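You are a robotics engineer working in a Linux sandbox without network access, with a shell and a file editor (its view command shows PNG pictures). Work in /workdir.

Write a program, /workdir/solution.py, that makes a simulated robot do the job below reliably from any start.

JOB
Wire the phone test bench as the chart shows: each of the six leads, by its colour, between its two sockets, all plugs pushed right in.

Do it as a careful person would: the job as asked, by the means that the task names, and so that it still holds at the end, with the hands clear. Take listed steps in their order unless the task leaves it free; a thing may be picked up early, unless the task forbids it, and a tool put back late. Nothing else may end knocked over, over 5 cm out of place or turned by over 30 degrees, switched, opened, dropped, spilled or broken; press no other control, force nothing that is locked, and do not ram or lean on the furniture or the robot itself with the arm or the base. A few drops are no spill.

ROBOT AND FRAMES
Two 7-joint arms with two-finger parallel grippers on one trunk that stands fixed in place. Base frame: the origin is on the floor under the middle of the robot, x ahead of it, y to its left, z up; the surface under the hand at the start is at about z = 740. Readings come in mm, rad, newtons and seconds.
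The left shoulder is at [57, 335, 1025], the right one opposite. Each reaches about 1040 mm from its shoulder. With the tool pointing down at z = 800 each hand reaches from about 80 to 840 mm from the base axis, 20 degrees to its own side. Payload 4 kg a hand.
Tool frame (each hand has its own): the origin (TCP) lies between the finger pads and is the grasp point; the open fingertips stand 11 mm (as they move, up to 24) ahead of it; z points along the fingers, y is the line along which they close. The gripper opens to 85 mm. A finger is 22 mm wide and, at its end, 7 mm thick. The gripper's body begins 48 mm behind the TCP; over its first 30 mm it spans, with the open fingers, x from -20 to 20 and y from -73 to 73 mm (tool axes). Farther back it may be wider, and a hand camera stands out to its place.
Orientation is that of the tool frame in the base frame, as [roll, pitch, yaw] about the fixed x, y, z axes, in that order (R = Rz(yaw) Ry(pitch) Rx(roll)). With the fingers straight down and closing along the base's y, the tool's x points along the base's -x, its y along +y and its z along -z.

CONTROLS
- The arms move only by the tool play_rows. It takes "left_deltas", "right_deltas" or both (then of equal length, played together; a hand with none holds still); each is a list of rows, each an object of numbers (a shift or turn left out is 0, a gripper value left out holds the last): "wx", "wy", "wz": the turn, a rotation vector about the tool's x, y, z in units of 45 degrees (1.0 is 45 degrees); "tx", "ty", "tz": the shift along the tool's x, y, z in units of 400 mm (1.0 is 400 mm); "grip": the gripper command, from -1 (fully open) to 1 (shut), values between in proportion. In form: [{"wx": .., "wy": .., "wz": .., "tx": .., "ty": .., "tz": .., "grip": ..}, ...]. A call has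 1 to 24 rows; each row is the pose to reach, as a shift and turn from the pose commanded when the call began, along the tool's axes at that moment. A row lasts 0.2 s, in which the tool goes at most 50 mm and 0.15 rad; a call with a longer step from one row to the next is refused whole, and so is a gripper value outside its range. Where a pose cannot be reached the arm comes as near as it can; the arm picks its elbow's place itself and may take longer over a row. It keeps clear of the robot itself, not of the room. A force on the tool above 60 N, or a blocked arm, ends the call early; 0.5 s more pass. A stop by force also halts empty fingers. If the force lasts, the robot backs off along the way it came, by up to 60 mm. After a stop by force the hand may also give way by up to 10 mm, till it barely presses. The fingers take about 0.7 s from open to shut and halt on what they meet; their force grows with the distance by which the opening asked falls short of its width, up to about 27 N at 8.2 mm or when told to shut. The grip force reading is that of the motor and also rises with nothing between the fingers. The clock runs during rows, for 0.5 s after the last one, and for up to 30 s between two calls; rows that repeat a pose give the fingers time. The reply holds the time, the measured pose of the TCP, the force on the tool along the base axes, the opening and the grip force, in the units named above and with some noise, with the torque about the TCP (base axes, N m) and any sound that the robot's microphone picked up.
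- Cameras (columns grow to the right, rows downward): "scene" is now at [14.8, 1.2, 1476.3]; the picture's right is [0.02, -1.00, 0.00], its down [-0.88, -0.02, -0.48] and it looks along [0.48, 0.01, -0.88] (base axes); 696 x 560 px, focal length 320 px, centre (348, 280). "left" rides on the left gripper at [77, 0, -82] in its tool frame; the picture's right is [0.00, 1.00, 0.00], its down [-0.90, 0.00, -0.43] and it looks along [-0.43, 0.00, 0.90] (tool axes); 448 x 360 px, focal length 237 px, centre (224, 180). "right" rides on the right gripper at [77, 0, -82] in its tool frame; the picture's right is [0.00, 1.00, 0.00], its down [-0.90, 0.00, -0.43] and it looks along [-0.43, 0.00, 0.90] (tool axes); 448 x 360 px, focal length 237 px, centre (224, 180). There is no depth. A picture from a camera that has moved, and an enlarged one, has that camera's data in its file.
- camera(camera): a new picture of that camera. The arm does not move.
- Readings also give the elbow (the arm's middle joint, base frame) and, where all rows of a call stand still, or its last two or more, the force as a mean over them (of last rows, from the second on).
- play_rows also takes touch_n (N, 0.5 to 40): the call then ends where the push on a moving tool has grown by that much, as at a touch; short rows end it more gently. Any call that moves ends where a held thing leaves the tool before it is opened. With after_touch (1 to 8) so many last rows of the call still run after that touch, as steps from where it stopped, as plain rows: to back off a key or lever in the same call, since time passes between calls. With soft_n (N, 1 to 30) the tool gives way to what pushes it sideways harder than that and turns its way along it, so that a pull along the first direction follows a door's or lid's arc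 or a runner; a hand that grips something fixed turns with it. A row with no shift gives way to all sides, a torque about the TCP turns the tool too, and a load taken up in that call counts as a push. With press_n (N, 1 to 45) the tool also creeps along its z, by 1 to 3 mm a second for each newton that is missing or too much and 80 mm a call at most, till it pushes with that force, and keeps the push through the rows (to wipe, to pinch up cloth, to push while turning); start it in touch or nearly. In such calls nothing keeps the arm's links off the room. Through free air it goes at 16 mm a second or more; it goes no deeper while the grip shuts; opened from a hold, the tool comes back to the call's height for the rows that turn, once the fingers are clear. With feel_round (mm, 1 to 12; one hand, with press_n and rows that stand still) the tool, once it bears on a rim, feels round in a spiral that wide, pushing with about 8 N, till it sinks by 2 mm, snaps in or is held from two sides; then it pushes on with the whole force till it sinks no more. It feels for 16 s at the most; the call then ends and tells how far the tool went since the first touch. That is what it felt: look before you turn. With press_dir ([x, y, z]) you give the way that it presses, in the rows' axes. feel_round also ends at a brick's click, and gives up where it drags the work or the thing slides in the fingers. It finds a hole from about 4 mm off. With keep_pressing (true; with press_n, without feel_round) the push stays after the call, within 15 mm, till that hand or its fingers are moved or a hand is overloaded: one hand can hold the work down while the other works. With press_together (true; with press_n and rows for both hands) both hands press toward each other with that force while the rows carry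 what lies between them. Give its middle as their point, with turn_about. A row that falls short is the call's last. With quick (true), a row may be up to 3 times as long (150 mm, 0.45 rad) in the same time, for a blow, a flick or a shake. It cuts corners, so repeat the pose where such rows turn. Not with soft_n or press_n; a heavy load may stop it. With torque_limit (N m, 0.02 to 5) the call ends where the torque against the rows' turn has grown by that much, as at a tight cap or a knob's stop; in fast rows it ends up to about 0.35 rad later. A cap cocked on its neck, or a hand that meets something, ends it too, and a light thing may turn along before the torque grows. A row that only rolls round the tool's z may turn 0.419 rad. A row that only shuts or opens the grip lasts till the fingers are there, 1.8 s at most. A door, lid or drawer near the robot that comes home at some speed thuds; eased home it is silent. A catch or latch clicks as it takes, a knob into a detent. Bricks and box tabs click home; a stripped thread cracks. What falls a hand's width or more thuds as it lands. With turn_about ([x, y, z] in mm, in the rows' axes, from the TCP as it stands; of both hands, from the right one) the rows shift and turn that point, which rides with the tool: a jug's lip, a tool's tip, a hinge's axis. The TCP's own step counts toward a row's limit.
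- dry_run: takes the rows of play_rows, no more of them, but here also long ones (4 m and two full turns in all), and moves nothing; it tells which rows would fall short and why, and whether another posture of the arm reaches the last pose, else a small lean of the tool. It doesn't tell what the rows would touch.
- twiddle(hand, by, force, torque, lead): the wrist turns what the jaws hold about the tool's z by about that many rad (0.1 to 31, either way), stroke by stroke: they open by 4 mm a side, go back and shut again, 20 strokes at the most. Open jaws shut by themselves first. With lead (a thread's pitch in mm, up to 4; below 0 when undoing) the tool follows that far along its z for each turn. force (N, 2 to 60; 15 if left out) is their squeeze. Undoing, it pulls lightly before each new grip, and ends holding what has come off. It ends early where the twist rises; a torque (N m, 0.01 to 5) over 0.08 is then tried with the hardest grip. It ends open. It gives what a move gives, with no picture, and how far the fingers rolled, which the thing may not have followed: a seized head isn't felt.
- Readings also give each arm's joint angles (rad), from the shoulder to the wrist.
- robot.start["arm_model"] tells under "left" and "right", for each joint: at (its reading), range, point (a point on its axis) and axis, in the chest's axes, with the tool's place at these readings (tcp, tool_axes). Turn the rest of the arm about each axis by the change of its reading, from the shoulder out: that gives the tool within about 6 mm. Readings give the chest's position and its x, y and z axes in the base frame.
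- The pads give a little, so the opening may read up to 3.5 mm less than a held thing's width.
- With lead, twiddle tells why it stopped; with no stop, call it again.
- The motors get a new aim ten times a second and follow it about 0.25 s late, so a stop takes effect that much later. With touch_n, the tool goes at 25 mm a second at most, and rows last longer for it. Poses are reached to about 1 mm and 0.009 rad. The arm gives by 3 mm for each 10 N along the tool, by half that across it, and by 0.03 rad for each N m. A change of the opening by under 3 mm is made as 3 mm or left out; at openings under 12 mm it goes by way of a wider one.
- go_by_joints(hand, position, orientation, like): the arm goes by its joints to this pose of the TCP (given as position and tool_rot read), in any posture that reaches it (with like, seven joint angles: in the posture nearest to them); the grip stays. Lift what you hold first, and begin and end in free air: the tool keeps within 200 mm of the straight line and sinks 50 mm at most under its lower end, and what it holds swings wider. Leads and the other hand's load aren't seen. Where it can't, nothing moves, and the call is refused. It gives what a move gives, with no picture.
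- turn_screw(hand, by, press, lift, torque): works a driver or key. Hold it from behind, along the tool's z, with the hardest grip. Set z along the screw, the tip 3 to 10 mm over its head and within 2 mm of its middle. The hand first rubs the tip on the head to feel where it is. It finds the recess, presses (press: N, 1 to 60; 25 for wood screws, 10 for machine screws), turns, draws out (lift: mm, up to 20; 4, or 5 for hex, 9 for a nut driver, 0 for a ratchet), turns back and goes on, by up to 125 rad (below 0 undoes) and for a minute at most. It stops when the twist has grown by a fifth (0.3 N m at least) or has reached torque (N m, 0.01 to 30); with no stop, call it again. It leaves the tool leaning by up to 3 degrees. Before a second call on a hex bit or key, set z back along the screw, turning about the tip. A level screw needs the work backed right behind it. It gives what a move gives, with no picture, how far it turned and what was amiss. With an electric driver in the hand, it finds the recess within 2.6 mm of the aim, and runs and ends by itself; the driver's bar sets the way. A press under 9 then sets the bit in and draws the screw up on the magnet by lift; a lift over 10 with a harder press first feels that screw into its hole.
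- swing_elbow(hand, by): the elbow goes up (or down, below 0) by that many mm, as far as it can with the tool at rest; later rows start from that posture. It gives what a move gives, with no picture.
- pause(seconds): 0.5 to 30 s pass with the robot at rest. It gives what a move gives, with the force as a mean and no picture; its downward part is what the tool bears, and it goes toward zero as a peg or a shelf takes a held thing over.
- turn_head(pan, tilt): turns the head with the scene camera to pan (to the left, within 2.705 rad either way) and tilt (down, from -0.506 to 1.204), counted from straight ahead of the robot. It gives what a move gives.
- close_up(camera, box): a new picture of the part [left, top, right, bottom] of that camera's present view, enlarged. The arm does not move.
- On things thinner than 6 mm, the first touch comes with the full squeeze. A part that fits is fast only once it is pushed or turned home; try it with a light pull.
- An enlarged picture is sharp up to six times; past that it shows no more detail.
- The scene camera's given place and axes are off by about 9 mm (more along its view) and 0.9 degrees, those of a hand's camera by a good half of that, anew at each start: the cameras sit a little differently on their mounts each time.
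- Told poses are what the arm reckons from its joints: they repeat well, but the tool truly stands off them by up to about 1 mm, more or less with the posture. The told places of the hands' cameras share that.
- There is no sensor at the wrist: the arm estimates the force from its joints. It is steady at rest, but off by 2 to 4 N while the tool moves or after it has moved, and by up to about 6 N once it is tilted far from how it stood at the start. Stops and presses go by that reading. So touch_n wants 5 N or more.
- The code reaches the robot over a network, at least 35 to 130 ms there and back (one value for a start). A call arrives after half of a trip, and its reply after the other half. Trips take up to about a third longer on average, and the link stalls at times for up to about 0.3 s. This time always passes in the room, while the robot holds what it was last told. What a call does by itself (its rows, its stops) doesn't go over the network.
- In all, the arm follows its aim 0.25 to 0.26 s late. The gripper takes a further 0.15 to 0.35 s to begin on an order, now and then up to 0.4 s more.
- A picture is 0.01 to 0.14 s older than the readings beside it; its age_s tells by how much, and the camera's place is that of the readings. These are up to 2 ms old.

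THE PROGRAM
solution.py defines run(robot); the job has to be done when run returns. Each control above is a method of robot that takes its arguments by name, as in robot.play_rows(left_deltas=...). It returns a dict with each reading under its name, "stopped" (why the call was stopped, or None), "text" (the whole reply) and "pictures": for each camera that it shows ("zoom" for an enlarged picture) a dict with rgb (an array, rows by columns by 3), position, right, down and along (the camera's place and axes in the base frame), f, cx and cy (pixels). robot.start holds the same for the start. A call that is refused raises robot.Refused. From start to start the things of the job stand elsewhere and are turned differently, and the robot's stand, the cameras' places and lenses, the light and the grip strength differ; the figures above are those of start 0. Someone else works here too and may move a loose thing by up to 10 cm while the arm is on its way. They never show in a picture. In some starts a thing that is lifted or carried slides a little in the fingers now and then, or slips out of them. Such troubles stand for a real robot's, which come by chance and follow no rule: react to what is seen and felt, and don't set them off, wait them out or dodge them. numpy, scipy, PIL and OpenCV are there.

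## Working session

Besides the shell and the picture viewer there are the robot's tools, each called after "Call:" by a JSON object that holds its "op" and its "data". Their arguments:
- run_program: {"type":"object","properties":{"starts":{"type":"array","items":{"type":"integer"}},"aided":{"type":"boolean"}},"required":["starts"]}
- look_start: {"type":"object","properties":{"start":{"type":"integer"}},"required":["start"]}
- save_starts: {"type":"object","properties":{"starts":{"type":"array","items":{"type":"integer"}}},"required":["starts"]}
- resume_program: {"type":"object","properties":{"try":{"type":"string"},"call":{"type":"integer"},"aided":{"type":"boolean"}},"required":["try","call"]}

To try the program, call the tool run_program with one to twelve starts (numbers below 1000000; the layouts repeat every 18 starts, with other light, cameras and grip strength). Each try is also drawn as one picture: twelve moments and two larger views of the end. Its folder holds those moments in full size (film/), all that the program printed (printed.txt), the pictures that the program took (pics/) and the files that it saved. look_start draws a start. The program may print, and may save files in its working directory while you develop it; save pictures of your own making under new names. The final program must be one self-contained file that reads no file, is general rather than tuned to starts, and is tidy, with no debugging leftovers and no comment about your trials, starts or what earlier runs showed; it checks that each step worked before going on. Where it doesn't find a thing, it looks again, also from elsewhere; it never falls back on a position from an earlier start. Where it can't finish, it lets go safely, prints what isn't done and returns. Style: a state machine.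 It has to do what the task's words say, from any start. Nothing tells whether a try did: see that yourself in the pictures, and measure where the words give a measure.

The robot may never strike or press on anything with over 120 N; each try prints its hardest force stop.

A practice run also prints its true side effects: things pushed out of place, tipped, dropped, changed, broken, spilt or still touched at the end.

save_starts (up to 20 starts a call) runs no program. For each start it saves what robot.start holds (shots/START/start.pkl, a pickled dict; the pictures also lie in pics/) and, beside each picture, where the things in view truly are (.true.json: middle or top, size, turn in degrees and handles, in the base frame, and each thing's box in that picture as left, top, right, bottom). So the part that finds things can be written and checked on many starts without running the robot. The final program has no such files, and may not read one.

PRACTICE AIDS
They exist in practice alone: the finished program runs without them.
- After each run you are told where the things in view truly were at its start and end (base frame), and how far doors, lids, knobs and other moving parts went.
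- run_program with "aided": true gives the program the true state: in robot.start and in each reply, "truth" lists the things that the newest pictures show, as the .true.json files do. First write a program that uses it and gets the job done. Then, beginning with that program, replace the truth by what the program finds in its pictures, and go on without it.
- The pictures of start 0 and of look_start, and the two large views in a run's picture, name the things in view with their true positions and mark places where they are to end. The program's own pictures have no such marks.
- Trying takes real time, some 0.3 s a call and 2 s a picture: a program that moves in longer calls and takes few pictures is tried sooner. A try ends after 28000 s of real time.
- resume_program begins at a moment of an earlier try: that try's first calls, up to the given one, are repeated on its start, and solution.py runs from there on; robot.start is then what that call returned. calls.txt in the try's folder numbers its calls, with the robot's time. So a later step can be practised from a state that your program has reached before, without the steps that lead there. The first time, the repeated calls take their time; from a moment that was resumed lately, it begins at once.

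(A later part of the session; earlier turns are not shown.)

```bash
cd /workdir/dev; cat src/60_job.py; cat src/50_plan.py
```

```text
# ---------------------------------------------------------------------- the job

# Leads that lie close to the instruments come first, while no plugs stand in the hand's way.
RANKS = {"red": 0.0, "yellow": 0.2, "white": 0.4, "blue": 0.6, "green": 0.8, "black": 3.0}
PATIENCE = 12   # how many setbacks a lead is given
HEAD_POSES = ((0.0, 0.95), (0.15, 0.8), (-0.15, 1.1))


class Job:
    """The state machine: each state does its step and returns the next state."""

    def __init__(self, robot):
        self.robot, self.room, self.cameras = robot, Room(), Cameras(robot)
        self.arms = [Arm(robot, name, self.room, self.cameras) for name in ("left", "right")]
        self.arms[0].other, self.arms[1].other = self.arms[1], self.arms[0]
        self.bench = self.table = self.planner = None
        self.plugged = {}            # socket: the Handling that put its plug in
        self.felt_home = set()       # sockets whose plugs were doubted, and pushed again
        self.plugs, self.cords = {}, {}
        self.colour = self.handling = None
        self.setbacks = Counter()
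        self.awkward = []            # where plugs lay that gave trouble

    def run(self, state):
        while state:
            try:
                state = state()
            except (Trouble, self.robot.Refused) as trouble:
                print(trouble)
                note('TROUBLE', trouble, len(self.robot.log))  #DBG
                self.setbacks[self.colour] += 1
                state = self.recover if self.setbacks[self.colour] < PATIENCE + 3 else None
        self.finish()

    def sockets_of(self, colour, plugged):
        return [name for name in CHART[colour].sockets if (name in self.plugged) == plugged]

    def park(self):
        for arm in self.arms:
            arm.park()

    # ---- finding things and deciding

    def survey(self):
        """Find the bench, and calibrate the three cameras on its sockets."""
        self.park()
        pan, tilt = HEAD_POSES[self.setbacks[None] % len(HEAD_POSES)]
        self.robot.turn_head(pan=pan, tilt=tilt)
        self.bench = Bench(self.cameras)
        self.bench.survey_from_head()
        self.room.furnish(self.bench.origin, self.plugged)
        for arm in self.arms:
            self.bench.survey_from_hand(arm)
            arm.park()
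        note('bench', self.bench.origin, self.bench.misfit)  #DBG
        self.table = Table(self.cameras, self.bench)
        self.planner = Planner(self.arms, self.room, self.bench, self.table)
        return self.inspect

    def inspect(self):
        """See how the leads lie now, and choose the next one: a begun one, or else one that lies on top."""
        self.park()
        self.handling = None
        self.room.furnish(self.bench.origin, self.plugged)
        waiting = [colour for colour in CHART if self.sockets_of(colour, False) and self.setbacks[colour] < PATIENCE]
        if not waiting:
            return self.verify
        self.table.look()
        self.plugs = {colour: self.table.loose_plugs(colour, self.plugged) for colour in waiting}
        note('plugs', {c: [(p.pose.p - self.bench.origin).round().tolist() + [round(heading_of(p.pose.R[:, 0])), round(p.score, 2)] for p in P] for c, P in self.plugs.items() if self.sockets_of(c, True)})  #DBG
        cords = {colour: self.table.trace(colour, [plug.pose.at(-2, 0, 0) for plug in plugs])
                 for colour, plugs in self.plugs.items() if len(plugs) == 2}

        def rank(colour):
            covered = sum(self.table.lies_on(other, colour, cords) for other in cords if colour in set(cords) - {other})
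            return RANKS[colour] + 4 * covered + 1.5 * self.setbacks[colour] - 14 * len(self.sockets_of(colour, True))

        self.colour = min(waiting, key=rank)
        return self.choose if self.plugs[self.colour] else self.search

    def search(self):
        """Look for the lead's plugs with the hands' cameras."""
        for arm in self.arms:
            axes = turn(Y, -10) @ DOWN @ arm.mount.R
            for yaw in (0, 30, -30):
                camera = Pose(self.bench.origin + (-130, 220 * arm.side, 440), turn(Z, yaw) @ axes)
                if arm.reach(camera @ arm.mount.inverse()):
                    self.table.look(arm.name)
                    self.plugs[self.colour] = self.table.loose_plugs(self.colour, self.plugged)
                    note('  search', arm.name, yaw, len(self.plugs[self.colour]), len(self.robot.log))  #DBG
                    arm.park()
                    break
            if self.plugs[self.colour]:
                return self.choose
        self.table.look()
        return self.choose

    def choose(self):
        """Choose a plug and its socket.  Where no plug can be taken, the lead has to be moved."""
        plugs, sockets = self.plugs[self.colour], self.sockets_of(self.colour, False)
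        best, least = None, np.inf
        for plug, socket in product(plugs, sockets):
            troubles = sum(np.linalg.norm(plug.pose.p - place) < 25 for place in self.awkward)
            transfer = self.planner.best(plug, socket) if troubles < 2 and plug.kind == SOCKETS[socket].kind else None
            if transfer:
                crossed = any((other.pose.p[1] - plug.pose.p[1]) * (SOCKETS[name].y - SOCKETS[socket].y) < 0
                              for other in plugs for name in sockets)
                cost = transfer.cost + 3 * crossed + 2 * troubles
                if cost < least:
                    best, least = transfer, cost
        if best is None:
            self.setbacks[self.colour] += 1
            self.awkward.clear()
            return self.tug if len(sockets) == 2 else self.unplug
        note('==', best.plug.colour, best.socket, best.arm.name, best.lean, round(best.cost, 1), best.plug.pose.p - self.bench.origin, round(heading_of(best.plug.pose.R[:, 0])), 'floor', round(self.table.floor_beside(best.plug) - self.bench.origin[2], 1), 'call', len(self.robot.log), self.robot.clock)  #DBG
        self.handling = Handling(best, self.planner)
        self.plugs[self.colour] = [plug for plug in plugs if plug is not best.plug]
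        return self.pick

    # ---- one plug

    def pick(self):
        """Measure the plug from close by and grip it, from another posture if that is needed."""
        handling = self.handling
        handling.arm.travel(handling.transfer.posture)
        handling.measure()
        transfer = self.planner.best(handling.plug, handling.socket, handling.arm)
        if transfer is None:
            handling.arm.park()
            transfer = self.planner.best(handling.plug, handling.socket)
            note('  replanned', transfer and (transfer.arm.name, transfer.lean, transfer.cost))  #DBG
            if transfer is None:
                self.awkward.append(handling.plug.pose.p)
                raise Trouble(f"the {self.colour} plug lies awkwardly")
            handling = self.handling = Handling(transfer, self.planner)
            handling.arm.travel(transfer.posture)
        handling.grip(transfer)
        return self.carry

    def carry(self):
        """Bring the plug to its socket.  A first plug must leave the other one where it can be taken."""
        handling = self.handling
        handy = self.sockets_of(self.colour, True) or any(self.planner.stays_handy(free, handling.cord_starts())
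                                                          for free in self.plugs[self.colour])
        handling.carry()
        return self.insert if handy else self.lay_out

    def lay_out(self):
        socket = self.handling.socket
        side = sum(plug.pose.p[1] - self.bench.place(socket)[1] for plug in self.plugs[self.colour])
        self.handling.lay_out(self.planner.laying_spots(socket, side))
        return self.insert

    def insert(self):
        self.handling.line_up()
        self.handling.feel_rim()
        self.handling.find_hole()
        self.handling.push_home()
        self.felt_home.clear()
        self.awkward.clear()
        return self.release

    def release(self):
        self.plugged[self.handling.socket] = self.handling
        self.handling.let_go()
        return self.inspect

    # ---- putting things right

    def tug(self):
        """Pinch the cord of a lead whose plugs cannot be taken, and draw it to the open table."""
        for pose in self.planner.pinches(self.colour, self.plugs[self.colour])[:16]:
            arm = self.arms[int(pose.p[1] < 0)]
            arm.other.park()
            behind = pose.p[0] - self.bench.origin[0]
            goal = pose + X * (-170 - behind if behind > -120 else 60)
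            stations = [pose, pose + 30 * Z, goal + 30 * Z, goal + 3 * Z]
            if arm.reach(pose + 150 * Z) and arm.can_follow([pose + 80 * Z] + stations, 4 + OPENING):
                note('== tug', self.colour, arm.name, pose.p - self.bench.origin, round(heading_of(pose.R[:, 0])), 'call', len(self.robot.log), self.robot.clock)  #DBG
                arm.move(pose + 15 * Z, stride=15, gap=4 + OPENING, rest=2)
                arm.play(arm.rows_through([pose], 3, 0.1) + [pose], touch_n=7)
                arm.set_gap(0)
                note('  pinched', arm.gap)  #DBG
                if arm.gap < 0.8:
                    raise Trouble(f"the fingers missed the {self.colour} cord")
                arm.move(*stations[1:], stride=8, touch_n=SNAG)
                arm.set_gap(4 + OPENING)
                arm.withdraw()
                return self.inspect
        raise Trouble(f"the {self.colour} lead cannot be taken anywhere")

    def take_again(self, socket):
        self.colour, self.handling = COLOUR_OF[socket], self.plugged[socket]
        self.handling.regrip()
        del self.plugged[socket]
        self.room.furnish(self.bench.origin, self.plugged)
        self.handling.check_hold()

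    def unplug(self):
        """Take a lead's first plug out again, in order to lay the other one where it can be taken."""
        note('== unplug', self.colour, 'call', len(self.robot.log), self.robot.clock)  #DBG
        self.take_again(self.sockets_of(self.colour, True)[0])
        self.handling.pull_out()
        return self.lay_out

    def verify(self):
        """Look at every plug once more.  One that does not look home is gripped and pushed again."""
        whole = self.cameras.whole("scene")
        for socket, handling in list(self.plugged.items()):
            if socket not in self.felt_home:
                picture = self.cameras.enlarge("scene", whole, cube_round(self.bench.place(socket) + 15 * Z, 30))
                gap, score = handling.gap_under(Sight(picture, COLOUR_OF[socket], self.cameras.gain["scene"]))
                continue  #DBG
                if gap > 2.5 or score < 0.3:
                    self.felt_home.add(socket)
                    self.take_again(socket)
                    handling.push()
                    if handling.height > 2 and not handling.arm.snapped:
                        handling.push_home()
                    return self.release
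        return None

    def recover(self):
        """Put down what is held, open the fingers and get the hands out from among the cords."""
        handling = self.handling
        if handling and handling.let_go_at is None:
            self.awkward.append(handling.plug.pose.p)
            handling.put_back()
        self.handling = None
        for arm in self.arms:
            if not arm.parked:
                arm.set_gap(max(arm.gap, 26))
                arm.withdraw()
        return self.inspect if self.planner else self.survey

    def finish(self):
        """Leave the hands open and clear, and say what is not done."""
        for arm in self.arms:
            try:
                if not arm.parked:
                    arm.set_gap(30)
                    arm.withdraw()
                    arm.park()
            except (Trouble, self.robot.Refused) as trouble:
                print(trouble)
        undone = [f"{COLOUR_OF[name]} lead in {name}" for name in SOCKETS if name not in self.plugged]
        print("Not done: " + "; ".join(undone) if undone else "All twelve plugs are in.")


def run(robot):
    job = Job(robot)
    job.run(job.survey)
# ------------------------------------------------------------ planning a transfer

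HOVER = 80.0          # how high over its grasp the hand arrives and looks
CORD_START = (-45.0, 0.0, 0.0)   # where a cord begins to bend, in its plug's frame
Transfer = namedtuple("Transfer", "cost arm plug socket lean grasp carry seat posture")


def upright_frame(plug):
    """A lying plug's frame turned so that z is its upper side, and its width in that frame."""
    shape, axis = SHAPES[plug.kind], plug.pose.R[:, 0]
    level = axes_from(axis, Z)
    if plug.kind == "banana":
        return Pose(plug.pose.p, level), shape.width
    roll = np.degrees(np.arctan2(plug.pose.R[:, 1] @ level[:, 2], plug.pose.R[:, 1] @ level[:, 1]))
    roll = (roll + 90) % 180 - 90
    on_edge = abs(roll) > 60
    roll -= 90 * np.sign(roll) * on_edge
    return Pose(plug.pose.p, level @ turn(X, np.clip(0.5 * roll, -10, 10))), shape.height if on_edge else shape.width


def grasp_pose(frame, lean, floor):
    """The tool's pose on a plug: leaning back over the cord, the fingertips just behind the face."""
    sine, cosine = np.sin(np.radians(lean)), np.cos(np.radians(lean))
    axes = axes_from((cosine, 0, sine), (sine, 0, -cosine))
    tips = np.array([-3 - FINGER_HALF * cosine, 0, FINGER_HALF * sine - 5.5])
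    pose = frame @ Pose(tips - FINGER_END * axes[:, 2], axes)
    corners = pose.at([(x, y, FINGER_END) for x in (-FINGER_HALF, FINGER_HALF) for y in (-16, 16)])
    return pose + Z * max(floor - corners[:, 2].min(), 0)


class Planner:
    """Chooses the arm, the lean of the hand and the posture for taking a plug to a socket."""

    def __init__(self, arms, room, bench, table):
        self.arms, self.room, self.bench, self.table = arms, room, bench, table

    def carry(self, grasp, held, seat, way):
        """Poses from lifting a plug to holding it upright in front of its socket.

        Half way, the hand has made a share of its swing and leans by some degrees: the way.
        """
        lifted = grasp + Z * 50
        front = (seat + 30 * (seat.R[:, 2] + Z)) @ held.inverse()
        heading = heading_of(np.cross(Z, lifted.R[:, 1]))
        swing = (heading_of(np.cross(Z, front.R[:, 1])) - heading + 180) % 360 - 180
        middle = (lifted.p + front.p) / 2
        middle[0] = min(middle[0], self.bench.origin[0] - 75)
        middle[2] = max(lifted.p[2], front.p[2])
        return [lifted, Pose(middle, turn(Z, heading + way[0] * swing) @ turn(Y, way[1]) @ turn(X, 180)), front]

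    def seats(self, plug, width, socket):
        """The plug's poses in the socket that are worth trying, each with its cost."""
        shape = SHAPES[plug.kind]
        if plug.kind == "banana":
            yaws = [(yaw, abs(yaw) / 60) for yaw in (0, -25, 25, -50, 50, -80, 80)]
        else:
            yaws = [(0, 0), (180, 2)] if width == shape.width else [(-90, 1), (90, 1)]
        return [(Pose(self.bench.place(socket), turn(Z, yaw + self.bench.yaw) @ axes_from(-Z, -X)), cost)
                for yaw, cost in yaws]

    def options(self, plug, socket, floor, way):
        """Transfers for which the hand has room, as yet without an arm."""
        frame, width = upright_frame(plug)
        for (seat, cost), lean in product(self.seats(plug, width, socket), (45, 37, 53, 30, 61)):
            grasp = grasp_pose(frame, lean, floor)
            held = grasp.inverse() @ frame
            carry = self.carry(grasp, held, seat, way)
            seated = seat @ held.inverse()
            stations = [grasp + Z * HOVER, grasp] + carry + [seated + Z * 22, seated]
            path = stations[:1]
            for station, count in zip(stations[1:], (2, 1, 5, 5, 1, 1)):
                path += path[-1].steps_to(station, count, None)
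            p, R = np.array([pose.p for pose in path]), np.array([pose.R for pose in path])
            room = min(self.room.hand_clearance(p[:3], R[:3], width + OPENING).min(),
                       self.room.hand_clearance(p[3:], R[3:], width + 6).min())
            if room > 1.5:
                cost += abs(lean - 45) / 16 + max(8 - room, 0) / 3
                yield Transfer(cost, None, plug, socket, lean, grasp, carry, seat, None), p, R

    def best(self, plug, socket, arm=None):
        """The best transfer, or None.  A given arm is to go on from the posture it is in."""
        found, floor = [], self.table.floor_beside(plug)
        for way in ((0.5, 0), (0, 40), (1, -40), (0.5, 45), (0.5, -45)):
            found += filter(None, [self.best_by_way(plug, socket, floor, arm, way)])
            if found and found[-1].cost < 2.5:
                break
        return min(found, key=lambda transfer: transfer.cost, default=None)

    def best_by_way(self, plug, socket, floor, arm, way):
        options = list(self.options(plug, socket, floor, way))
        if not options:
            return None
        p, R = np.array([o[1] for o in options]), np.array([o[2] for o in options])
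        best = None
        for candidate in [arm] if arm else self.arms:
            if arm:
                index = np.arange(len(options))
                start = arm.chain.solve(np.tile(arm.joints, (len(index), 1)), p[:, 0], R[:, 0], 8)[0]
            else:
                start, index = candidate.postures(p[:, 0], R[:, 0], 300 // len(options) + 10)
            if not len(start):
                continue
            q, margin, room = start, np.full(len(start), 0.4), np.full(len(start), 60.0)
            for step in range(p.shape[1]):
                q, miss = candidate.chain.solve(q, p[index, step], R[index, step], 3)
                margin = np.minimum(margin, np.where(miss < 0.02, candidate.chain.margin(q), -1))
                room = np.minimum(room, candidate.body_clearance(q))
            costs = np.array([options[i][0].cost for i in index]) + 20 * (0.4 - margin) ** 2 + (60 - room) / 40
            costs += 0.3 * (start[:, 5] < 0) + 0.1 * np.abs(start - PARKING).max(1)
            costs[(margin < (0.02 if arm else 0.08)) | (room < 10)] = np.inf
            i = costs.argmin()
            if costs[i] < (best.cost if best else np.inf):
                best = options[index[i]][0]._replace(cost=float(costs[i]), arm=candidate, posture=start[i])
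        return best

    def stays_handy(self, free, cord_starts):
        """Whether a lead's free plug can still be taken once its other end has gone this way."""
        frame, length = upright_frame(free)[0], CHART[free.colour].length
        for start in cord_starts:
            away = (frame.p - start) * (1, 1, 0)
            reach = np.sqrt(max(length ** 2 - (start[2] - frame.p[2]) ** 2, 0))
            if np.linalg.norm(away) > reach:
                frame = Pose(frame.p - away + reach * unit(away), axes_from(away, Z))
        grasps = [grasp_pose(Pose(frame.p, turn(Z, slew) @ frame.R), 40, self.bench.origin[2]) for slew in (-8, 8)]
        room = self.room.hand_clearance(np.array([g.p for g in grasps]), np.array([g.R for g in grasps]), 27.0)
        note('  free', frame.p - self.bench.origin, round(heading_of(frame.R[:, 0])), room)  #DBG
        return room.min() > 6

    def laying_spots(self, socket, side):
        """Where best to lay the free plug of a lead that goes into this socket; rather to one side."""
        colour, spots = COLOUR_OF[socket], []
        other = next(name for name in CHART[colour].sockets if name != socket)
        length, foot = CHART[colour].length, self.bench.origin + (0, SOCKETS[socket].y, 5)
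        for share, heading in product((0.85, 0.7, 0.55), range(100, 261, 8)):
            frame = Pose(foot + share * length * turn(Z, heading)[:, 0], turn(Z, heading))
            x, y, _ = frame.p - self.bench.origin
            if TABLE_EDGE + 45 < x < -110 and abs(y) < 440:
                cost = (abs(x + 170) / 40 + 10 * (0.85 - share) + (side * frame.R[1, 0] < 0)
                        + 2 * max(0.6 - abs(frame.R[1, 0]), 0) + self.table.clutter(colour, frame, (-45, 15), 25) / 150)
                spots.append((cost, Plug(colour, SOCKETS[other].kind, frame, 1.0)))
        for _, plug in sorted(spots, key=lambda spot: spot[0])[:12]:
            if self.best(plug, other):
                yield plug.pose.p

    def pinches(self, colour, plugs):
        """Upright poses of a hand in which it can pinch a lead's cord, the best first."""
        found = []
        for piece, flip in product(self.table.cord_pieces(colour), (0, 180)):
            pose = Pose(np.r_[piece.p[:2], self.bench.origin[2] + FINGER_END + 0.8], turn(Z, flip) @ piece.R @ DOWN)
            room = self.room.hand_clearance(pose.p, pose.R, 4 + OPENING)
            from_plug = min((np.linalg.norm(plug.pose.p - piece.p) for plug in plugs), default=70)
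            if room > 2 and from_plug > 45:
                found.append((max(12 - room, 0) / 3 + abs(from_plug - 70) / 40
                              + self.table.clutter(colour, piece, (-12, 12), 17) / 20, pose))
        return [pose for _, pose in sorted(found, key=lambda pinch: pinch[0])]
```

```bash
cd /workdir/dev; cat src/30_bench.py src/40_plugs.py src/45_table.py; cat dbg.py res.py e7.py; cat sm.py
```

```text
# -------------------------------------------------------------------- the bench

def socket_outline(kind):
    """Points, normals and part numbers of a socket's collar and of its metal rim."""
    if kind == "banana":
        angles = np.arange(40) * np.pi / 20
        normals = np.tile(np.column_stack([np.cos(angles), np.sin(angles)]), (2, 1))
        return normals * np.repeat([8.45, 3.2], 40)[:, None], normals, np.repeat([0, 2], 40)
    rim = (3.5, 7.3) if kind == "usb_a" else (2.55, 5.45)
    points, normals, parts = [], [], []
    for (part, half), axis, sign in product(enumerate(((7.0, 11.3), rim)), (0, 1), (-1, 1)):
        along, across = np.eye(2)[1 - axis], sign * np.eye(2)[axis]
        for share in np.linspace(-0.8, 0.8, 10):
            points.append((across + share * along) * half)
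            normals.append(across)
            parts.append(2 * part + axis)
    return np.array(points), np.array(normals), np.array(parts)


def socket_response(picture, place, kind, reach, step):
    """How well a socket's outline fits at each level shift of up to reach from the place."""
    points, normals, _ = socket_outline(kind)
    half = int(13 / step)
    margin = reach + half * step
    patch = picture.sample(level_grid(place - margin * (X + Y), (2 * margin, 2 * margin), step))
    field = edge_field(patch, 1.1, 0.03)
    stamp = np.zeros((2 * half + 1, 2 * half + 1, 2), np.float32)
    cells = np.round(points / step).astype(int) + half
    doubled = np.column_stack([normals[:, 1] ** 2 - normals[:, 0] ** 2, 2 * normals[:, 0] * normals[:, 1]])
    np.add.at(stamp, (cells[:, 0], cells[:, 1]), doubled / len(points))
    return cv2.matchTemplate(field, stamp, cv2.TM_CCORR)


def centre_socket(picture, place, kind):
    """The exact middle of a socket that is nearly at the place, or None if it is not clear."""
    points, normals, parts = socket_outline(kind)
    image = cv2.GaussianBlur(picture.rgb.astype(np.float32), (0, 0), 0.7)
    offsets = np.linspace(-1.2, 1.2, 33)
    design = np.column_stack([normals, np.eye(4)[parts]])
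    for _ in range(2):
        lines = np.pad(points[:, None] + normals[:, None] * offsets[:, None], ((0, 0), (0, 0), (0, 1)))
        change = np.diff(picture.sample(place + lines, image), axis=1)
        edges = np.where(parts[:, None] < 2, np.linalg.norm(change, axis=-1), np.maximum(-change[..., 2], 0))
        peaks = np.maximum(edges - 0.6 * edges.max(1, keepdims=True), 0) + 1e-9
        found = peaks @ (offsets[1:] + offsets[:-1]) / 2 / peaks.sum(1)
        weights = np.ones(len(points))
        for _ in range(5):
            fit = np.linalg.lstsq(design * weights[:, None], found * weights, rcond=None)[0]
            weights = 1 / np.hypot(1, (found - design @ fit) / 0.12)
        place = place + np.r_[fit[:2], 0]
    return place if np.median(np.abs(found - design @ fit)) < 0.2 else None


class Bench:
    """Where the row of sockets is.  Sightings of it also calibrate the three cameras."""

    def __init__(self, cameras):
        self.cameras = cameras
        cameras.error = {name: np.zeros(6) for name in cameras.error}
        self.origin, self.yaw = None, 0.0
        self.offsets = np.zeros((len(SOCKETS), 3))
        self.sightings = []
        self.misfit = None

    def place(self, name):
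        return self.places(self.origin, self.yaw, self.offsets)[list(SOCKETS).index(name)]

    @staticmethod
    def places(origin, yaw, offsets):
        layout = np.array([(0, socket.y, socket.z) for socket in SOCKETS.values()])
        return origin + (layout + offsets) @ turn(Z, yaw).T

    def find_roughly(self, picture):
        """Match the instruments' colours in a view from the head."""
        step, corner, inset = 3.0, np.array([300.0, -650, TABLE_Z + 35]), np.array([70.0, 400, 35])
        view = picture.sample(level_grid(corner, (650, 1300), step)).astype(np.float32)
        model = level_grid(-inset, (170, 810), step)
        paint = np.broadcast_to(np.float32(TABLE_PAINT), model.shape).copy()
        for case in CASES:
            paint[(model[..., 0] > CASE_FRONT - 15) & (model[..., 0] < case.back)
                  & (model[..., 1] > case.right) & (model[..., 1] < case.left)] = case.paint

        def hues(image):
            logs = np.log(image + 10)
            return logs - 0.7 * logs.mean(-1, keepdims=True)

        match = cv2.matchTemplate(hues(view), hues(paint), cv2.TM_CCOEFF_NORMED)
        cell = np.unravel_index(match.argmax(), match.shape)
        if match.max() < 0.4:
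            raise Trouble("the bench is not in view")
        self.origin = corner + np.r_[np.array(cell) * step, 0] + inset * (1, 1, -1)

    def sight(self, camera, picture, reach):
        """Find the sockets in a picture, first all together, then each by itself."""
        step = 0.4
        names = [name for name in SOCKETS if picture.shows(cube_round(self.place(name), (11, 13, 0))).all()]
        if len(names) < 2:
            return 0
        maps = [socket_response(picture, self.place(n), SOCKETS[n].kind, reach, step) for n in names]
        loose = [ndimage.maximum_filter(m, 13) for m in maps]
        spread = np.array([SOCKETS[name].y for name in names])
        spread = (spread - spread.mean()) / max(np.ptp(spread), 1) / step
        best = None
        for stretch, slant in product((0, -6, 6, -12, 12, -18, 18), (0, -6, 6, -12, 12)):
            shifts = np.round(np.outer(spread, (slant, stretch))).astype(int)
            total = sum(ndimage.shift(m, -s, order=0) for m, s in zip(loose, shifts))
            total = ndimage.uniform_filter(total, 7)
            if best is None or total.max() > best[0]:
                best = total.max(), np.array(np.unravel_index(total.argmax(), total.shape)) + shifts
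        count = 0
        for name, response, cell in zip(names, maps, best[1]):
            low = np.clip(cell - 10, 0, len(response) - 1)
            window = response[low[0]:low[0] + 21, low[1]:low[1] + 21]
            peak = low + np.unravel_index(window.argmax(), window.shape)
            place = centre_socket(picture, self.place(name) + np.r_[peak * step - reach, 0], SOCKETS[name].kind)
            if window.max() > 0.4 and place is not None:
                self.sightings.append((camera, list(SOCKETS).index(name), picture, picture.project(place)))
                count += 1
        if count:
            self.adjust()
        return count

    def adjust(self):
        """Fit the cameras' errors and the sockets' places to all sightings."""
        names = list(self.cameras.error)
        camera = np.array([names.index(s[0]) for s in self.sightings])
        socket = np.array([s[1] for s in self.sightings])
        p, R = (np.array([getattr(s[2].told, part) for s in self.sightings]) for part in "pR")
        seen = np.array([(s[3] - s[2].centre) / s[2].focal for s in self.sightings])
        spread = np.array([[7, 7, 14, 0.012, 0.012, 0.012]] + [[4, 4, 9, 0.007, 0.007, 0.007]] * 2)
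        noise = np.where(camera == 0, 0.5, 0.25)[:, None]

        def misses(values):
            errors = values[:18].reshape(3, 6) * spread
            points = self.places(values[18:21], values[21], values[22:].reshape(-1, 3))[socket]
            local = np.einsum("nij,ni->nj", R, points - p) - errors[camera, :3]
            local = Rotation.from_rotvec(-errors[camera, 3:]).apply(local)
            return local[:, :2] - seen * local[:, 2:]

        def residuals(values):
            scaled = misses(values) / noise
            return np.r_[(scaled / (1 + (scaled / 3) ** 2) ** 0.25).ravel(), values[:18],
                         (values[20] - TABLE_Z) / 3, values[21] / 2, values[22:] / 0.3]

        errors = np.array([self.cameras.error[name] for name in names]) / spread
        values = least_squares(residuals, np.r_[errors.ravel(), self.origin, self.yaw, self.offsets.ravel()],
                               method="lm").x
        self.cameras.error = dict(zip(names, values[:18].reshape(3, 6) * spread))
        self.origin, self.yaw, self.offsets = values[18:21], values[21], values[22:].reshape(-1, 3)
        self.misfit = float(np.percentile(np.linalg.norm(misses(values), axis=1), 80))

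    def survey_from_head(self):
        whole = self.cameras.whole("scene")
        self.find_roughly(whole)
        seen = 0
        for middle in (210, -210, 0):
            view = Picture(whole.data, self.cameras.error["scene"])
            picture = self.cameras.enlarge("scene", view, cube_round(self.origin + (0, middle, 45), (40, 165, 20)))
            seen += self.sight("scene", picture, 22)
        if seen < 6:
            raise Trouble("the head's camera does not find the sockets")

    def survey_from_hand(self, arm):
        """Look at the sockets with the wrist turned in several ways, one view of each group."""
        groups = [[(210, 0, 0, 240), (170, 0, -12, 240), (130, -15, -20, 240)],
                  [(150, 55, -5, 230), (190, 45, -15, 230), (110, 30, -25, 230)],
                  [(-70, 0, -35, 230), (0, -25, -35, 230), (60, 0, -35, 230), (100, 0, -20, 230)],
                  [(90, -60, -10, 290), (150, -50, -15, 290), (40, -45, -25, 290)],
                  [(-190, -35, -30, 240), (-130, -45, -35, 260), (-60, -40, -30, 260), (30, -20, -15, 240)]]
        good_views = 0
        for group in groups:
            for along, yaw, pitch, distance in group:
                target = self.origin + (0, along * arm.side, 50)
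                axes = turn(Z, yaw * arm.side) @ turn(Y, pitch) @ DOWN @ arm.mount.R
                if arm.reach(Pose(target - distance * axes[:, 2], axes) @ arm.mount.inverse()):
                    arm.play([arm.aim] * 2)
                    picture = arm.look(cube_round(target, (20, 105, 15)))[0]
                    good_views += self.sight(arm.name, picture, 14 if good_views else 34) >= 2
                    break
        if good_views < 3 or self.misfit > 1.0:
            raise Trouble(f"the {arm.name} camera does not find the sockets")


# --------------------------------------------------------------- seeing the plugs

# Colours as they look once the table top is balanced to TABLE_PAINT.
PAINTS = {
    "green": [(68, 157, 86), (25, 75, 32)],
    "red": [(211, 68, 62), (120, 30, 26)],
    "white": [(250, 245, 236), (170, 163, 152)],
    "yellow": [(226, 186, 53), (150, 118, 26)],
    "blue": [(69, 112, 199), (36, 58, 108)],
    "black": [(63, 62, 61), (25, 24, 23)],
    "room": [TABLE_PAINT, (100, 81, 57), (116, 152, 128), (148, 177, 197), (105, 89, 153), (215, 125, 50)],
}


def likenesses(image, gain):
    """For each lead, how much each pixel has its colour rather than any other (0 to 1)."""
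    def features(rgb):
        r, g, b = np.moveaxis(np.log(np.float32(rgb) + 5), -1, 0)
        return np.stack([r - g, b - g, 0.1 * (r + g + b)], -1)

    seen = features(image * np.float32(gain))
    apart = {name: np.sqrt(np.min([((seen - f) ** 2).sum(-1) for f in features(paints)], axis=0))
             for name, paints in PAINTS.items()}
    result = {}
    for colour in CHART:
        other = np.min([d for name, d in apart.items() if name != colour], axis=0)
        result[colour] = np.clip(2 * other / (other + apart[colour] + 0.02) - 0.5, 0, 1)
    return result


def plug_parts(kind):
    """The corners of a plug's three convex parts: body, metal tip and neck."""
    def ring(x, width, height, bevel):
        w, h = width / 2, height / 2
        return [(x, sy * y, sz * z) for y, z in ((w, h - bevel), (w - bevel, h)) for sy in (-1, 1) for sz in (-1, 1)]

    s = SHAPES[kind]
    taper, narrowing, rounding = (3.0, 1.7, 0.29) if kind == "banana" else (1.5, 1.3, 0.05)
    body = [p for x, less in ((0, 1.5), (-0.75, 0), (0.75 - s.length, 0), (-s.length, 1.5))
            for p in ring(x, s.width - less, s.height - less, s.bevel)]
    tip = [p for x, less in ((0, 0), (s.pin - taper, 0), (s.pin, narrowing))
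           for p in ring(x, s.pin_width - less, s.pin_height - less, rounding * (s.pin_height - less))]
    return np.array(body), np.array(tip), np.array(ring(-s.length, 7, 7, 2) + ring(-s.length - NECK, 5, 5, 1.5))


def beyond_hull(points, corners):
    """How far points of a plane lie outside the convex hull of the corners (inside: below 0)."""
    hull = cv2.convexHull(np.float32(corners))[:, 0]
    normals = np.float32(unit((np.roll(hull, -1, 0) - hull)[:, ::-1] * (1, -1)))
    return (np.tensordot(normals, np.float32(points), (1, -1)).T - (normals * hull).sum(1)).T.max(0)


class Sight:
    """One picture, made ready for fitting a plug of one colour."""

    def __init__(self, picture, colour, gain, covers=()):
        self.picture = picture
        self.tones = cv2.GaussianBlur(np.sqrt(picture.rgb.astype(np.float32)), (0, 0), 0.8)
        self.likeness = likenesses(self.tones ** 2, gain)[colour]
        self.covers = [picture.project(corners) for corners in covers]

    def outline(self, pose, parts):
        """Points of the body's and the tip's outline: in the plug's frame, their normals, their part."""
        pixels = [self.picture.project(pose.at(part)) for part in parts]
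        spacing = 1.3 / self.picture.mm_per_pixel(pose.p)
        found = []
        for index in (0, 1):
            order = cv2.convexHull(np.float32(pixels[index]), returnPoints=False)[:, 0]
            along = pixels[index][np.roll(order, -1)] - pixels[index][order]
            counts = np.round(np.linalg.norm(along, axis=1) / spacing).astype(int)
            edge = np.repeat(np.arange(len(order)), counts)
            share = ((np.arange(len(edge)) - (np.cumsum(counts) - counts)[edge] + 0.5) / counts[edge])[:, None]
            points = (1 - share) * parts[index][order[edge]] + share * parts[index][np.roll(order, -1)[edge]]
            normals = unit(along[edge][:, ::-1] * (1, -1))
            beyond = self.picture.project(pose.at(points)) + 0.3 * spacing * normals
            keep = np.all((beyond > 3) & (beyond < self.picture.size - 3), axis=1)
            for cover in pixels[:index] + pixels[index + 1:] + self.covers:
                keep &= beyond_hull(beyond, cover) > 0
            found.append((points[keep], normals[keep], np.full(keep.sum(), index)))
        return [np.concatenate(column) for column in zip(*found)]

    def edges(self, pose, parts, reach):
        """How far outward (mm) the edge is seen from each outline point, how clearly, and the slopes."""
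        points, normals, part = self.outline(pose, parts)
        scale = self.picture.mm_per_pixel(pose.p)
        step = max(0.5 * scale, reach / 24)
        offsets = np.arange(-round(reach / step) - 5, round(reach / step) + 6) * step
        lines = self.picture.project(pose.at(points))[:, None] + normals[:, None] * offsets[:, None] / scale
        if not len(lines):
            return np.zeros(0), np.zeros(0), np.zeros((0, 6)), part
        tones, likeness = sample(self.tones, lines), sample(self.likeness, lines)
        change = np.linalg.norm(tones[:, 6:-4] - tones[:, 4:-6], axis=-1) / min(2 * step / scale, 3)
        inside, outside = likeness[:, :-10], likeness[:, 10:]
< truncated lines 277-335 >
...  self.corner = self.eye = self.likeness = None

    def look(self, camera="scene"):
        """Make a new plan.  A hand's camera gives only the open table that it sees past its fingers."""
        self.corner = self.bench.origin + PLAN_CORNER
        grid = level_grid(self.corner, PLAN_SIZE, 1.0)
        whole = self.cameras.whole(camera)
        self.eye, plan = whole.pose.p, whole.sample(grid)
        for along in (350, -380, 0):
            picture = self.cameras.enlarge(camera, whole, cube_round(self.bench.origin + (-75, along, 10), (215, 200, 0)))
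            shown = picture.shows(grid, 3)
            plan[shown] = picture.sample(grid)[shown]
        x, y, _ = np.moveaxis(grid - self.bench.origin, -1, 0)
        seen = (x < CASE_FRONT - 3) & (np.abs(y) < 490) & whole.shows(grid)
        if camera != "scene":
            seen &= whole.project(grid)[..., 1] < 0.58 * whole.size[1]
        self.cameras.gain[camera] = TABLE_PAINT / np.median(plan[seen], axis=0)
        plan = cv2.GaussianBlur(plan * np.float32(self.cameras.gain[camera]), (0, 0), 0.6)
        if self.first is None:
            self.first = plan
        if camera == "scene":
            seen |= cv2.GaussianBlur(np.abs(np.log((plan + 10) / (self.first + 10))).max(-1), (0, 0), 1) > 0.2
        self.likeness = {colour: likeness * seen for colour, likeness in likenesses(plan, np.ones(3)).items()}

    def cell(self, points):
        """Where in the plan points appear, as (row, column)."""
        rays = np.asarray(points, float) - self.eye
        return (self.eye + rays * (self.corner[2] - self.eye[2]) / rays[..., 2:] - self.corner)[..., :2]

    def point(self, cell, height):
        """The point at this height over the table that appears in a cell."""
        ray = self.corner + np.r_[cell, 0] - self.eye
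        return self.eye + ray * (self.bench.origin[2] + height - self.eye[2]) / ray[2]

    def values(self, image, points):
        return ndimage.map_coordinates(image, np.moveaxis(self.cell(points), -1, 0), order=1)

    def clutter(self, colour, frame, xs, half_width):
        """How many square mm of other leads lie in a strip along a frame's x."""
        zone = frame.at([(x, y, 0) for x in range(*xs) for y in np.arange(-half_width, half_width)])
        return sum(np.maximum(2 * self.values(likeness, zone) - 1, 0).sum()
                   for other, likeness in self.likeness.items() if other != colour)

    def floor_beside(self, plug):
        """How low the fingertips may come beside a plug without catching another lead's cord."""
        half_width = (SHAPES[plug.kind].width + OPENING) / 2 + 9
        crowded = self.clutter(plug.colour, plug.pose - 3 * Z, (-27, -9), half_width) > 8
        return self.bench.origin[2] + (4.4 if crowded else 0.8)

    def resting_point(self, cell, half_height):
        """The same for something that lies on an instrument, if that is seen there, or on the table."""
        for case in CASES:
            x, y, _ = self.point(cell, case.height + half_height) - self.bench.origin
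            if CASE_FRONT < x < case.back and case.right < y < case.left:
                return self.point(cell, case.height + half_height)
        return self.point(cell, half_height)

    def loose_plugs(self, colour, plugged):
        """The plugs of a lead that are in none of its sockets, as far as they are seen."""
        likeness = self.likeness[colour].copy()
        kinds = [SOCKETS[name].kind for name in CHART[colour].sockets if name not in plugged]
        for name in set(CHART[colour].sockets) & set(plugged):
            ends = self.cell(self.bench.place(name) + np.outer((0, 32), Z))[:, ::-1].astype(int)
            cv2.line(likeness, tuple(ends[0]), tuple(ends[1]), 0, 26)
        padded = np.pad(likeness, 48)
        blobs = cv2.GaussianBlur(likeness, (0, 0), 3.5)
        spots = []
        for _ in range(5):
            row, column = np.unravel_index(blobs.argmax(), blobs.shape)
            if blobs.max() < 0.4:
                break
            cv2.circle(blobs, (int(column), int(row)), 24, 0, -1)
            patch = padded[row:row + 97, column:column + 97]
            spots.append({kind: self.match_plug(patch, np.array([row, column]), colour, kind) for kind in set(kinds)})
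        best, best_total = [], 0
        for choice in product(range(len(spots) + 1), repeat=len(kinds)):
            plugs = [spots[i][kind] for i, kind in zip(choice, kinds) if i < len(spots) and spots[i][kind].score > 0.4]
            total = sum(plug.score for plug in plugs)
            if total > best_total and (len(plugs) < 2 or np.linalg.norm(plugs[0].pose.p - plugs[1].pose.p) > 10):
                best, best_total = plugs, total
        return best

    def match_plug(self, patch, cell, colour, kind):
        shape, parts, best = SHAPES[kind], plug_parts(kind), None
        middle = self.resting_point(cell, shape.height / 2)
        for heading in range(0, 360, 5):
            axes = turn(Z, heading)
            pose = Pose(middle + shape.length / 2 * axes[:, 0], axes)
            stamp = plug_stamp([self.cell(pose.at(part)) - cell for part in parts], colour)
            match = cv2.matchTemplate(patch, stamp, cv2.TM_CCORR)
            if best is None or match.max() > best.score:
                shift = np.r_[np.unravel_index(match.argmax(), match.shape), 13] - 13
                best = Plug(colour, kind, pose + shift, float(match.max()))
        return best

    def cord_pieces(self, colour):
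        """Frames, with x along the cord, at which a lead lies straight on the open table."""
        likeness = self.likeness[colour][:int(CASE_FRONT - TABLE_EDGE) - 15].astype(np.float32)
        ridge = cv2.GaussianBlur(likeness, (0, 0), 1.5)
        field = cv2.GaussianBlur(edge_field(np.dstack([100 * likeness ** 2] * 3), 1.5, 0.3), (0, 0), 5)
        found = (ridge > 0.5) & (ridge == ndimage.maximum_filter(ridge, 7)) & (np.linalg.norm(field, axis=-1) > 0.45)
        return [Pose(self.point(cell, 2.0), turn(Z, -heading_of(field[tuple(cell)]) / 2)) for cell in np.argwhere(found)]

    def trace(self, colour, ends):
        """The cells of a lead's cord between two points, in steps of 2 mm."""
        cost = 1 / (0.03 + cv2.GaussianBlur(self.likeness[colour], (0, 0), 1.0)[::2, ::2] ** 2)
        number = np.arange(cost.size).reshape(cost.shape)
        here = number[1:-1, 1:-1].ravel()
        ways = [(0, 1), (1, 0), (1, 1), (1, -1)]
        there = np.concatenate([here + rows * cost.shape[1] + columns for rows, columns in ways])
        here, lengths = np.tile(here, 4), np.repeat(np.linalg.norm(ways, axis=1), len(here))
        graph = sparse.csr_matrix((lengths * (cost.flat[here] + cost.flat[there]), (here, there)), (cost.size,) * 2)
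        first, last = (number[tuple(np.clip(cell // 2, 1, np.array(cost.shape) - 2).astype(int))]
                       for cell in self.cell(ends))
        before = dijkstra(graph, directed=False, indices=last, return_predecessors=True)[1]
        path = [first]
        while path[-1] != last:
            path.append(before[path[-1]])
        return 2 * np.column_stack(np.unravel_index(path, cost.shape))

    def lies_on(self, upper, lower, cords):
        """Whether one lead's cord or plug is seen across the cord of another."""
        cells = cords[lower]
        cells = np.vstack([cells, (cells[1:] + cells[:-1]) // 2])
        hidden = cells[self.likeness[upper][tuple(cells.T)] > self.likeness[lower][tuple(cells.T)] + 0.4]
        return bool(np.any(np.linalg.norm(hidden[:, None] - cords[upper], axis=-1) < 8))


# ---- development only
import pickle as _pickle, time as _time, traceback as _tb
np.set_printoptions(precision=2, suppress=True, linewidth=200)
class Logged:
    def __init__(s, robot):
        s._r = robot; s.start = robot.start; s.Refused = robot.Refused; s.log = []; s.clock = 0; s.t0=_time.time()
    def __getattr__(s, name):
        f = getattr(s._r, name)
        def call(**k):
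            try: r = f(**k)
            except s.Refused as e:
                s.log.append((name, k, 'REFUSED ' + str(e))); print('   refused', name, e); raise
            s.clock = r.get('clock', s.clock)
            rr = dict(r)
            if 'pictures' in rr:
                rr['pictures'] = {c: dict(p, rgb=cv2.imencode('.png', np.asarray(p['rgb']))[1]) for c, p in rr['pictures'].items()}
            s.log.append((name, k, rr))
            if r.get('stopped'): print('   stopped', len(s.log), name, r['stopped'])
            return r
        return call
    def save(s, **extra):
        _pickle.dump(dict(start=s.start, log=s.log, **extra), open('log.pkl', 'wb'))
import builtins as _b
_logf = open('notes.txt', 'w')
def note(*a): _b.print(*a, file=_logf); _logf.flush()
def rel(a,b):
    d=a.inverse()@b; return np.r_[d.p,np.degrees(rotation_vector(d.R))]
def print(*a): note('PRINT',*a)
def run(robot):
    robot=Logged(robot); job=None
    try:
        job=Job(robot); job.run(job.survey); note('END',len(job.plugged),robot.clock,round(_time.time()-robot.t0),'cpu',round(_time.process_time()))
    except Exception: note(_tb.format_exc())
    finally:
        robot.save(origin=job.bench.origin,error=job.cameras.error,yaw=job.bench.yaw,offsets=job.bench.offsets,gain=job.cameras.gain)
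# appended to a dev build: continue from the state of an earlier try (found by the clock of robot.start)
import glob as _glob, re as _re
def restore(robot, run):
    L=_pickle.load(open(f'/workdir/runs/{run}/log.pkl','rb')); now=robot.start
    chain=[L]
    while chain[-1].get('parent'): chain.append(_pickle.load(open(f"/workdir/runs/{chain[-1]['parent']}/log.pkl",'rb')))
    n=int(np.argmin([abs(r['clock']-now['clock']) if isinstance(r,dict) and 'clock' in r else 1e9 for _,_,r in L['log']]))
    robot.start=L['start']; robot.parent=run; job=Job(robot)
    job.bench=Bench(job.cameras); job.table=Table(job.cameras,job.bench); job.planner=Planner(job.arms,job.room,job.bench,job.table)
    job.cameras.error=L['error']; job.cameras.gain=L['gain']; job.bench.origin=L['origin']; job.bench.yaw=L['yaw']; job.bench.offsets=L['offsets']
    for a in job.arms: a.reading=now; a.aim=a.pose
    log=chain[-1]['log']; first=[i for i,(nm,k,r) in enumerate(log) if nm=='camera' and k['camera']=='scene'][1]
    class R:
        i=first
        def __getattr__(s,name):
            def call(**k):
                r=log[R.i][2]; R.i+=1
                return dict(r,pictures={c:dict(p,rgb=cv2.imdecode(p['rgb'],cv2.IMREAD_UNCHANGED)) for c,p in r['pictures'].items()})
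            return call
    job.cameras.robot=R(); job.table.look(); job.cameras.robot=robot
    note('RESUMED',run,n)
    return job
def run(robot):
    robot=Logged(robot); job=None
    try:
        job=restore(robot,RUN); setup(job); job.run(job.inspect); note('END',len(job.plugged),robot.clock,round(_time.time()-robot.t0),'cpu',round(_time.process_time()))
    except Exception: note(_tb.format_exc())
    finally:
        robot.save(origin=job.bench.origin,error=job.cameras.error,yaw=job.bench.yaw,offsets=job.bench.offsets,gain=job.cameras.gain,parent=RUN)
RUN='014_start13'
def setup(job):
    job.plugged={'phone plus','meter out','meter in','supply usb','tester in'}
def choose(self):
    if self.handling: return None
    plug=[p for p in self.plugs['blue'] if p.kind=='usb_c'][0]
    self.handling=Handling(self.planner.best(plug,'phone usb',self.floor_for(plug)),self.planner,self.table); return self.pick
Job.choose=choose
def insert(self):
    h=self.handling; arm=h.arm; pin=h.shape.pin
    h.line_up(); h.feel_rim(); middle=h.seat
    def state(tag): note(tag,(middle.inverse()@arm.pose@h.held).at(pin,0,0),np.degrees(rotation_vector(middle.R.T@(arm.pose@h.held).R)),arm.force,np.array(arm.reading[arm.name+'_wrist_torque']))
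    for along,across in ((0,0),(1.4,0.3)):
      for yaw in (0,3,-3,6,-6):
        h.seat=Pose(middle.at(0,across,along),turn(Z,yaw)@middle.R)
        arm.move(h.tool_for(pin+2.5),stride=4,rest=2); state(f'free {along} {across} {yaw}')
        for d in (2,4,6.5):
            arm.move(h.tool_for(pin-d),stride=1.5,rest=2); state(f'   {d}')
        arm.move(h.tool_for(pin+2.5),stride=3,rest=0)
    h.seat=Pose(middle.at(0,0.3,1.4),middle.R); arm.move(h.tool_for(pin+2.5),stride=4)
    for d in (4,6.5,8,10,12,14,16):
        arm.play(arm.rows_through([h.tool_for(pin-d)],1.5,0.1)+[h.tool_for(pin-d)]*2); state(f'   {d}')
    h.check_hold(); h.gap_under()
    return None
Job.insert=insert
# compact summary of runs: python3 sm.py 012 [-b]   (-b: only episodes that are not plain)
import sys,glob,re
brief='-b' in sys.argv
for d in sorted(glob.glob(f'/workdir/runs/{sys.argv[1]}*')):
    print('#',d.split('/')[-1]); out=''; seated=[]; odd=False; plain=0; last=''
    def flush():
        global plain
        if out and (odd or not brief): print(out)
        elif out: plain+=1
    for l in open(d+'/notes.txt'):
        w=l.split(); v=re.findall(r'-?\d+\.?\d*',l)
        if l.startswith('=='):
            flush(); np_=0; pk=0; odd=False; last=''
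            if w[1] in('tug','unplug'): out=l.strip()[3:]; odd=True
            else: out=f'{w[1][:3]} {w[2][:3]}.{w[3][:4]} {w[4][0]}{w[5]} c{w[6]} ({float(v[2]):.0f},{float(v[3]):.0f},{v[5]}) @{w[-2]}'+(' HI' if 'floor 4' in l else '')
        elif l.startswith('  fine'):
            out+=f' f{v[6]}'+(f' z{v[2]}' if float(v[2])>7 else '')+(f' pi{v[3]}/{v[-1]}' if abs(float(v[3]))>0.06 else '')
        elif l.startswith('  hold'):
            if abs(float(v[0]))>1.5: out+=f' h{float(v[0]):.1f}/{v[6][1:]}'; odd|=abs(float(v[0]))>2.5
        elif l.startswith('  socket') and float(v[3])<0.6: out+=f' s{v[3][1:]}'
        elif l.startswith('  rim') and abs(float(v[0]))>1: out+=f' rim{float(v[0]):.1f}'; odd|=abs(float(v[0]))>2
        elif l.startswith('  lay'): out+=f' LAY({float(v[0]):.0f},{float(v[1]):.0f};{v[3]},{v[4]})'; odd=True
        elif l.startswith(('  tilt','  replanned','  search','  pinched','  regrip')): out+=' '+' '.join(w[:4]); odd=True
        elif l.startswith('  poke'):
            if v[:2]!=(prev if np_ else None): np_+=1
            prev=v[:2]; last=f' p{np_}({float(v[5]):.1f})'; odd|=np_>3
        elif l.startswith('  push'):
            if last: out+=last; last=''
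            pk=max(pk,float(v[6])); lp=f' P{-float(v[1]):.1f}/{pk:.0f}N'+('' if w[-1]=='True' else '?'); out=re.sub(r' P[-\d.]+/\d+N\??$','',out)+lp; odd|=pk>26
        elif l.startswith('  seated'): seated.append(f'{w[1][:3]}.{w[2][:3]} {w[3]}/{w[4][1:]}')
        elif l.startswith(('TROUBLE','END','Traceback','PRINT Not','PRINT there')) or 'Error' in l or 'stopped' in l or (l.startswith('  withdraw') and 'None' not in l):
            out+=' !'+(l.strip()[:110].replace('TROUBLE ','') if 'stopped' not in l and 'withdraw' not in l else 'wd' if 'withdraw' in l else 'stop@'+w[2]); odd=True
    flush()
    if seated: print('  seen:',', '.join(s for s in seated if not brief or abs(float(s.split()[1].split('/')[0]))>1.5 or float('0'+s.split('/')[1])<0.4))
```

```bash
cd /workdir/dev; ls ../runs | tail; for s in 3 5 13 16; do echo "== $s"; grep -h -E "hold|rim|^==" ../runs/016_start$s/printed.txt | cut -c1-220 | head -70; done | head -150
```

```text
014_start13
014_start15
014_start16
014_start7
014_start8
015_start13
016_start13
016_start16
016_start3
016_start5
== 3
== 5
== 13
== 16
```

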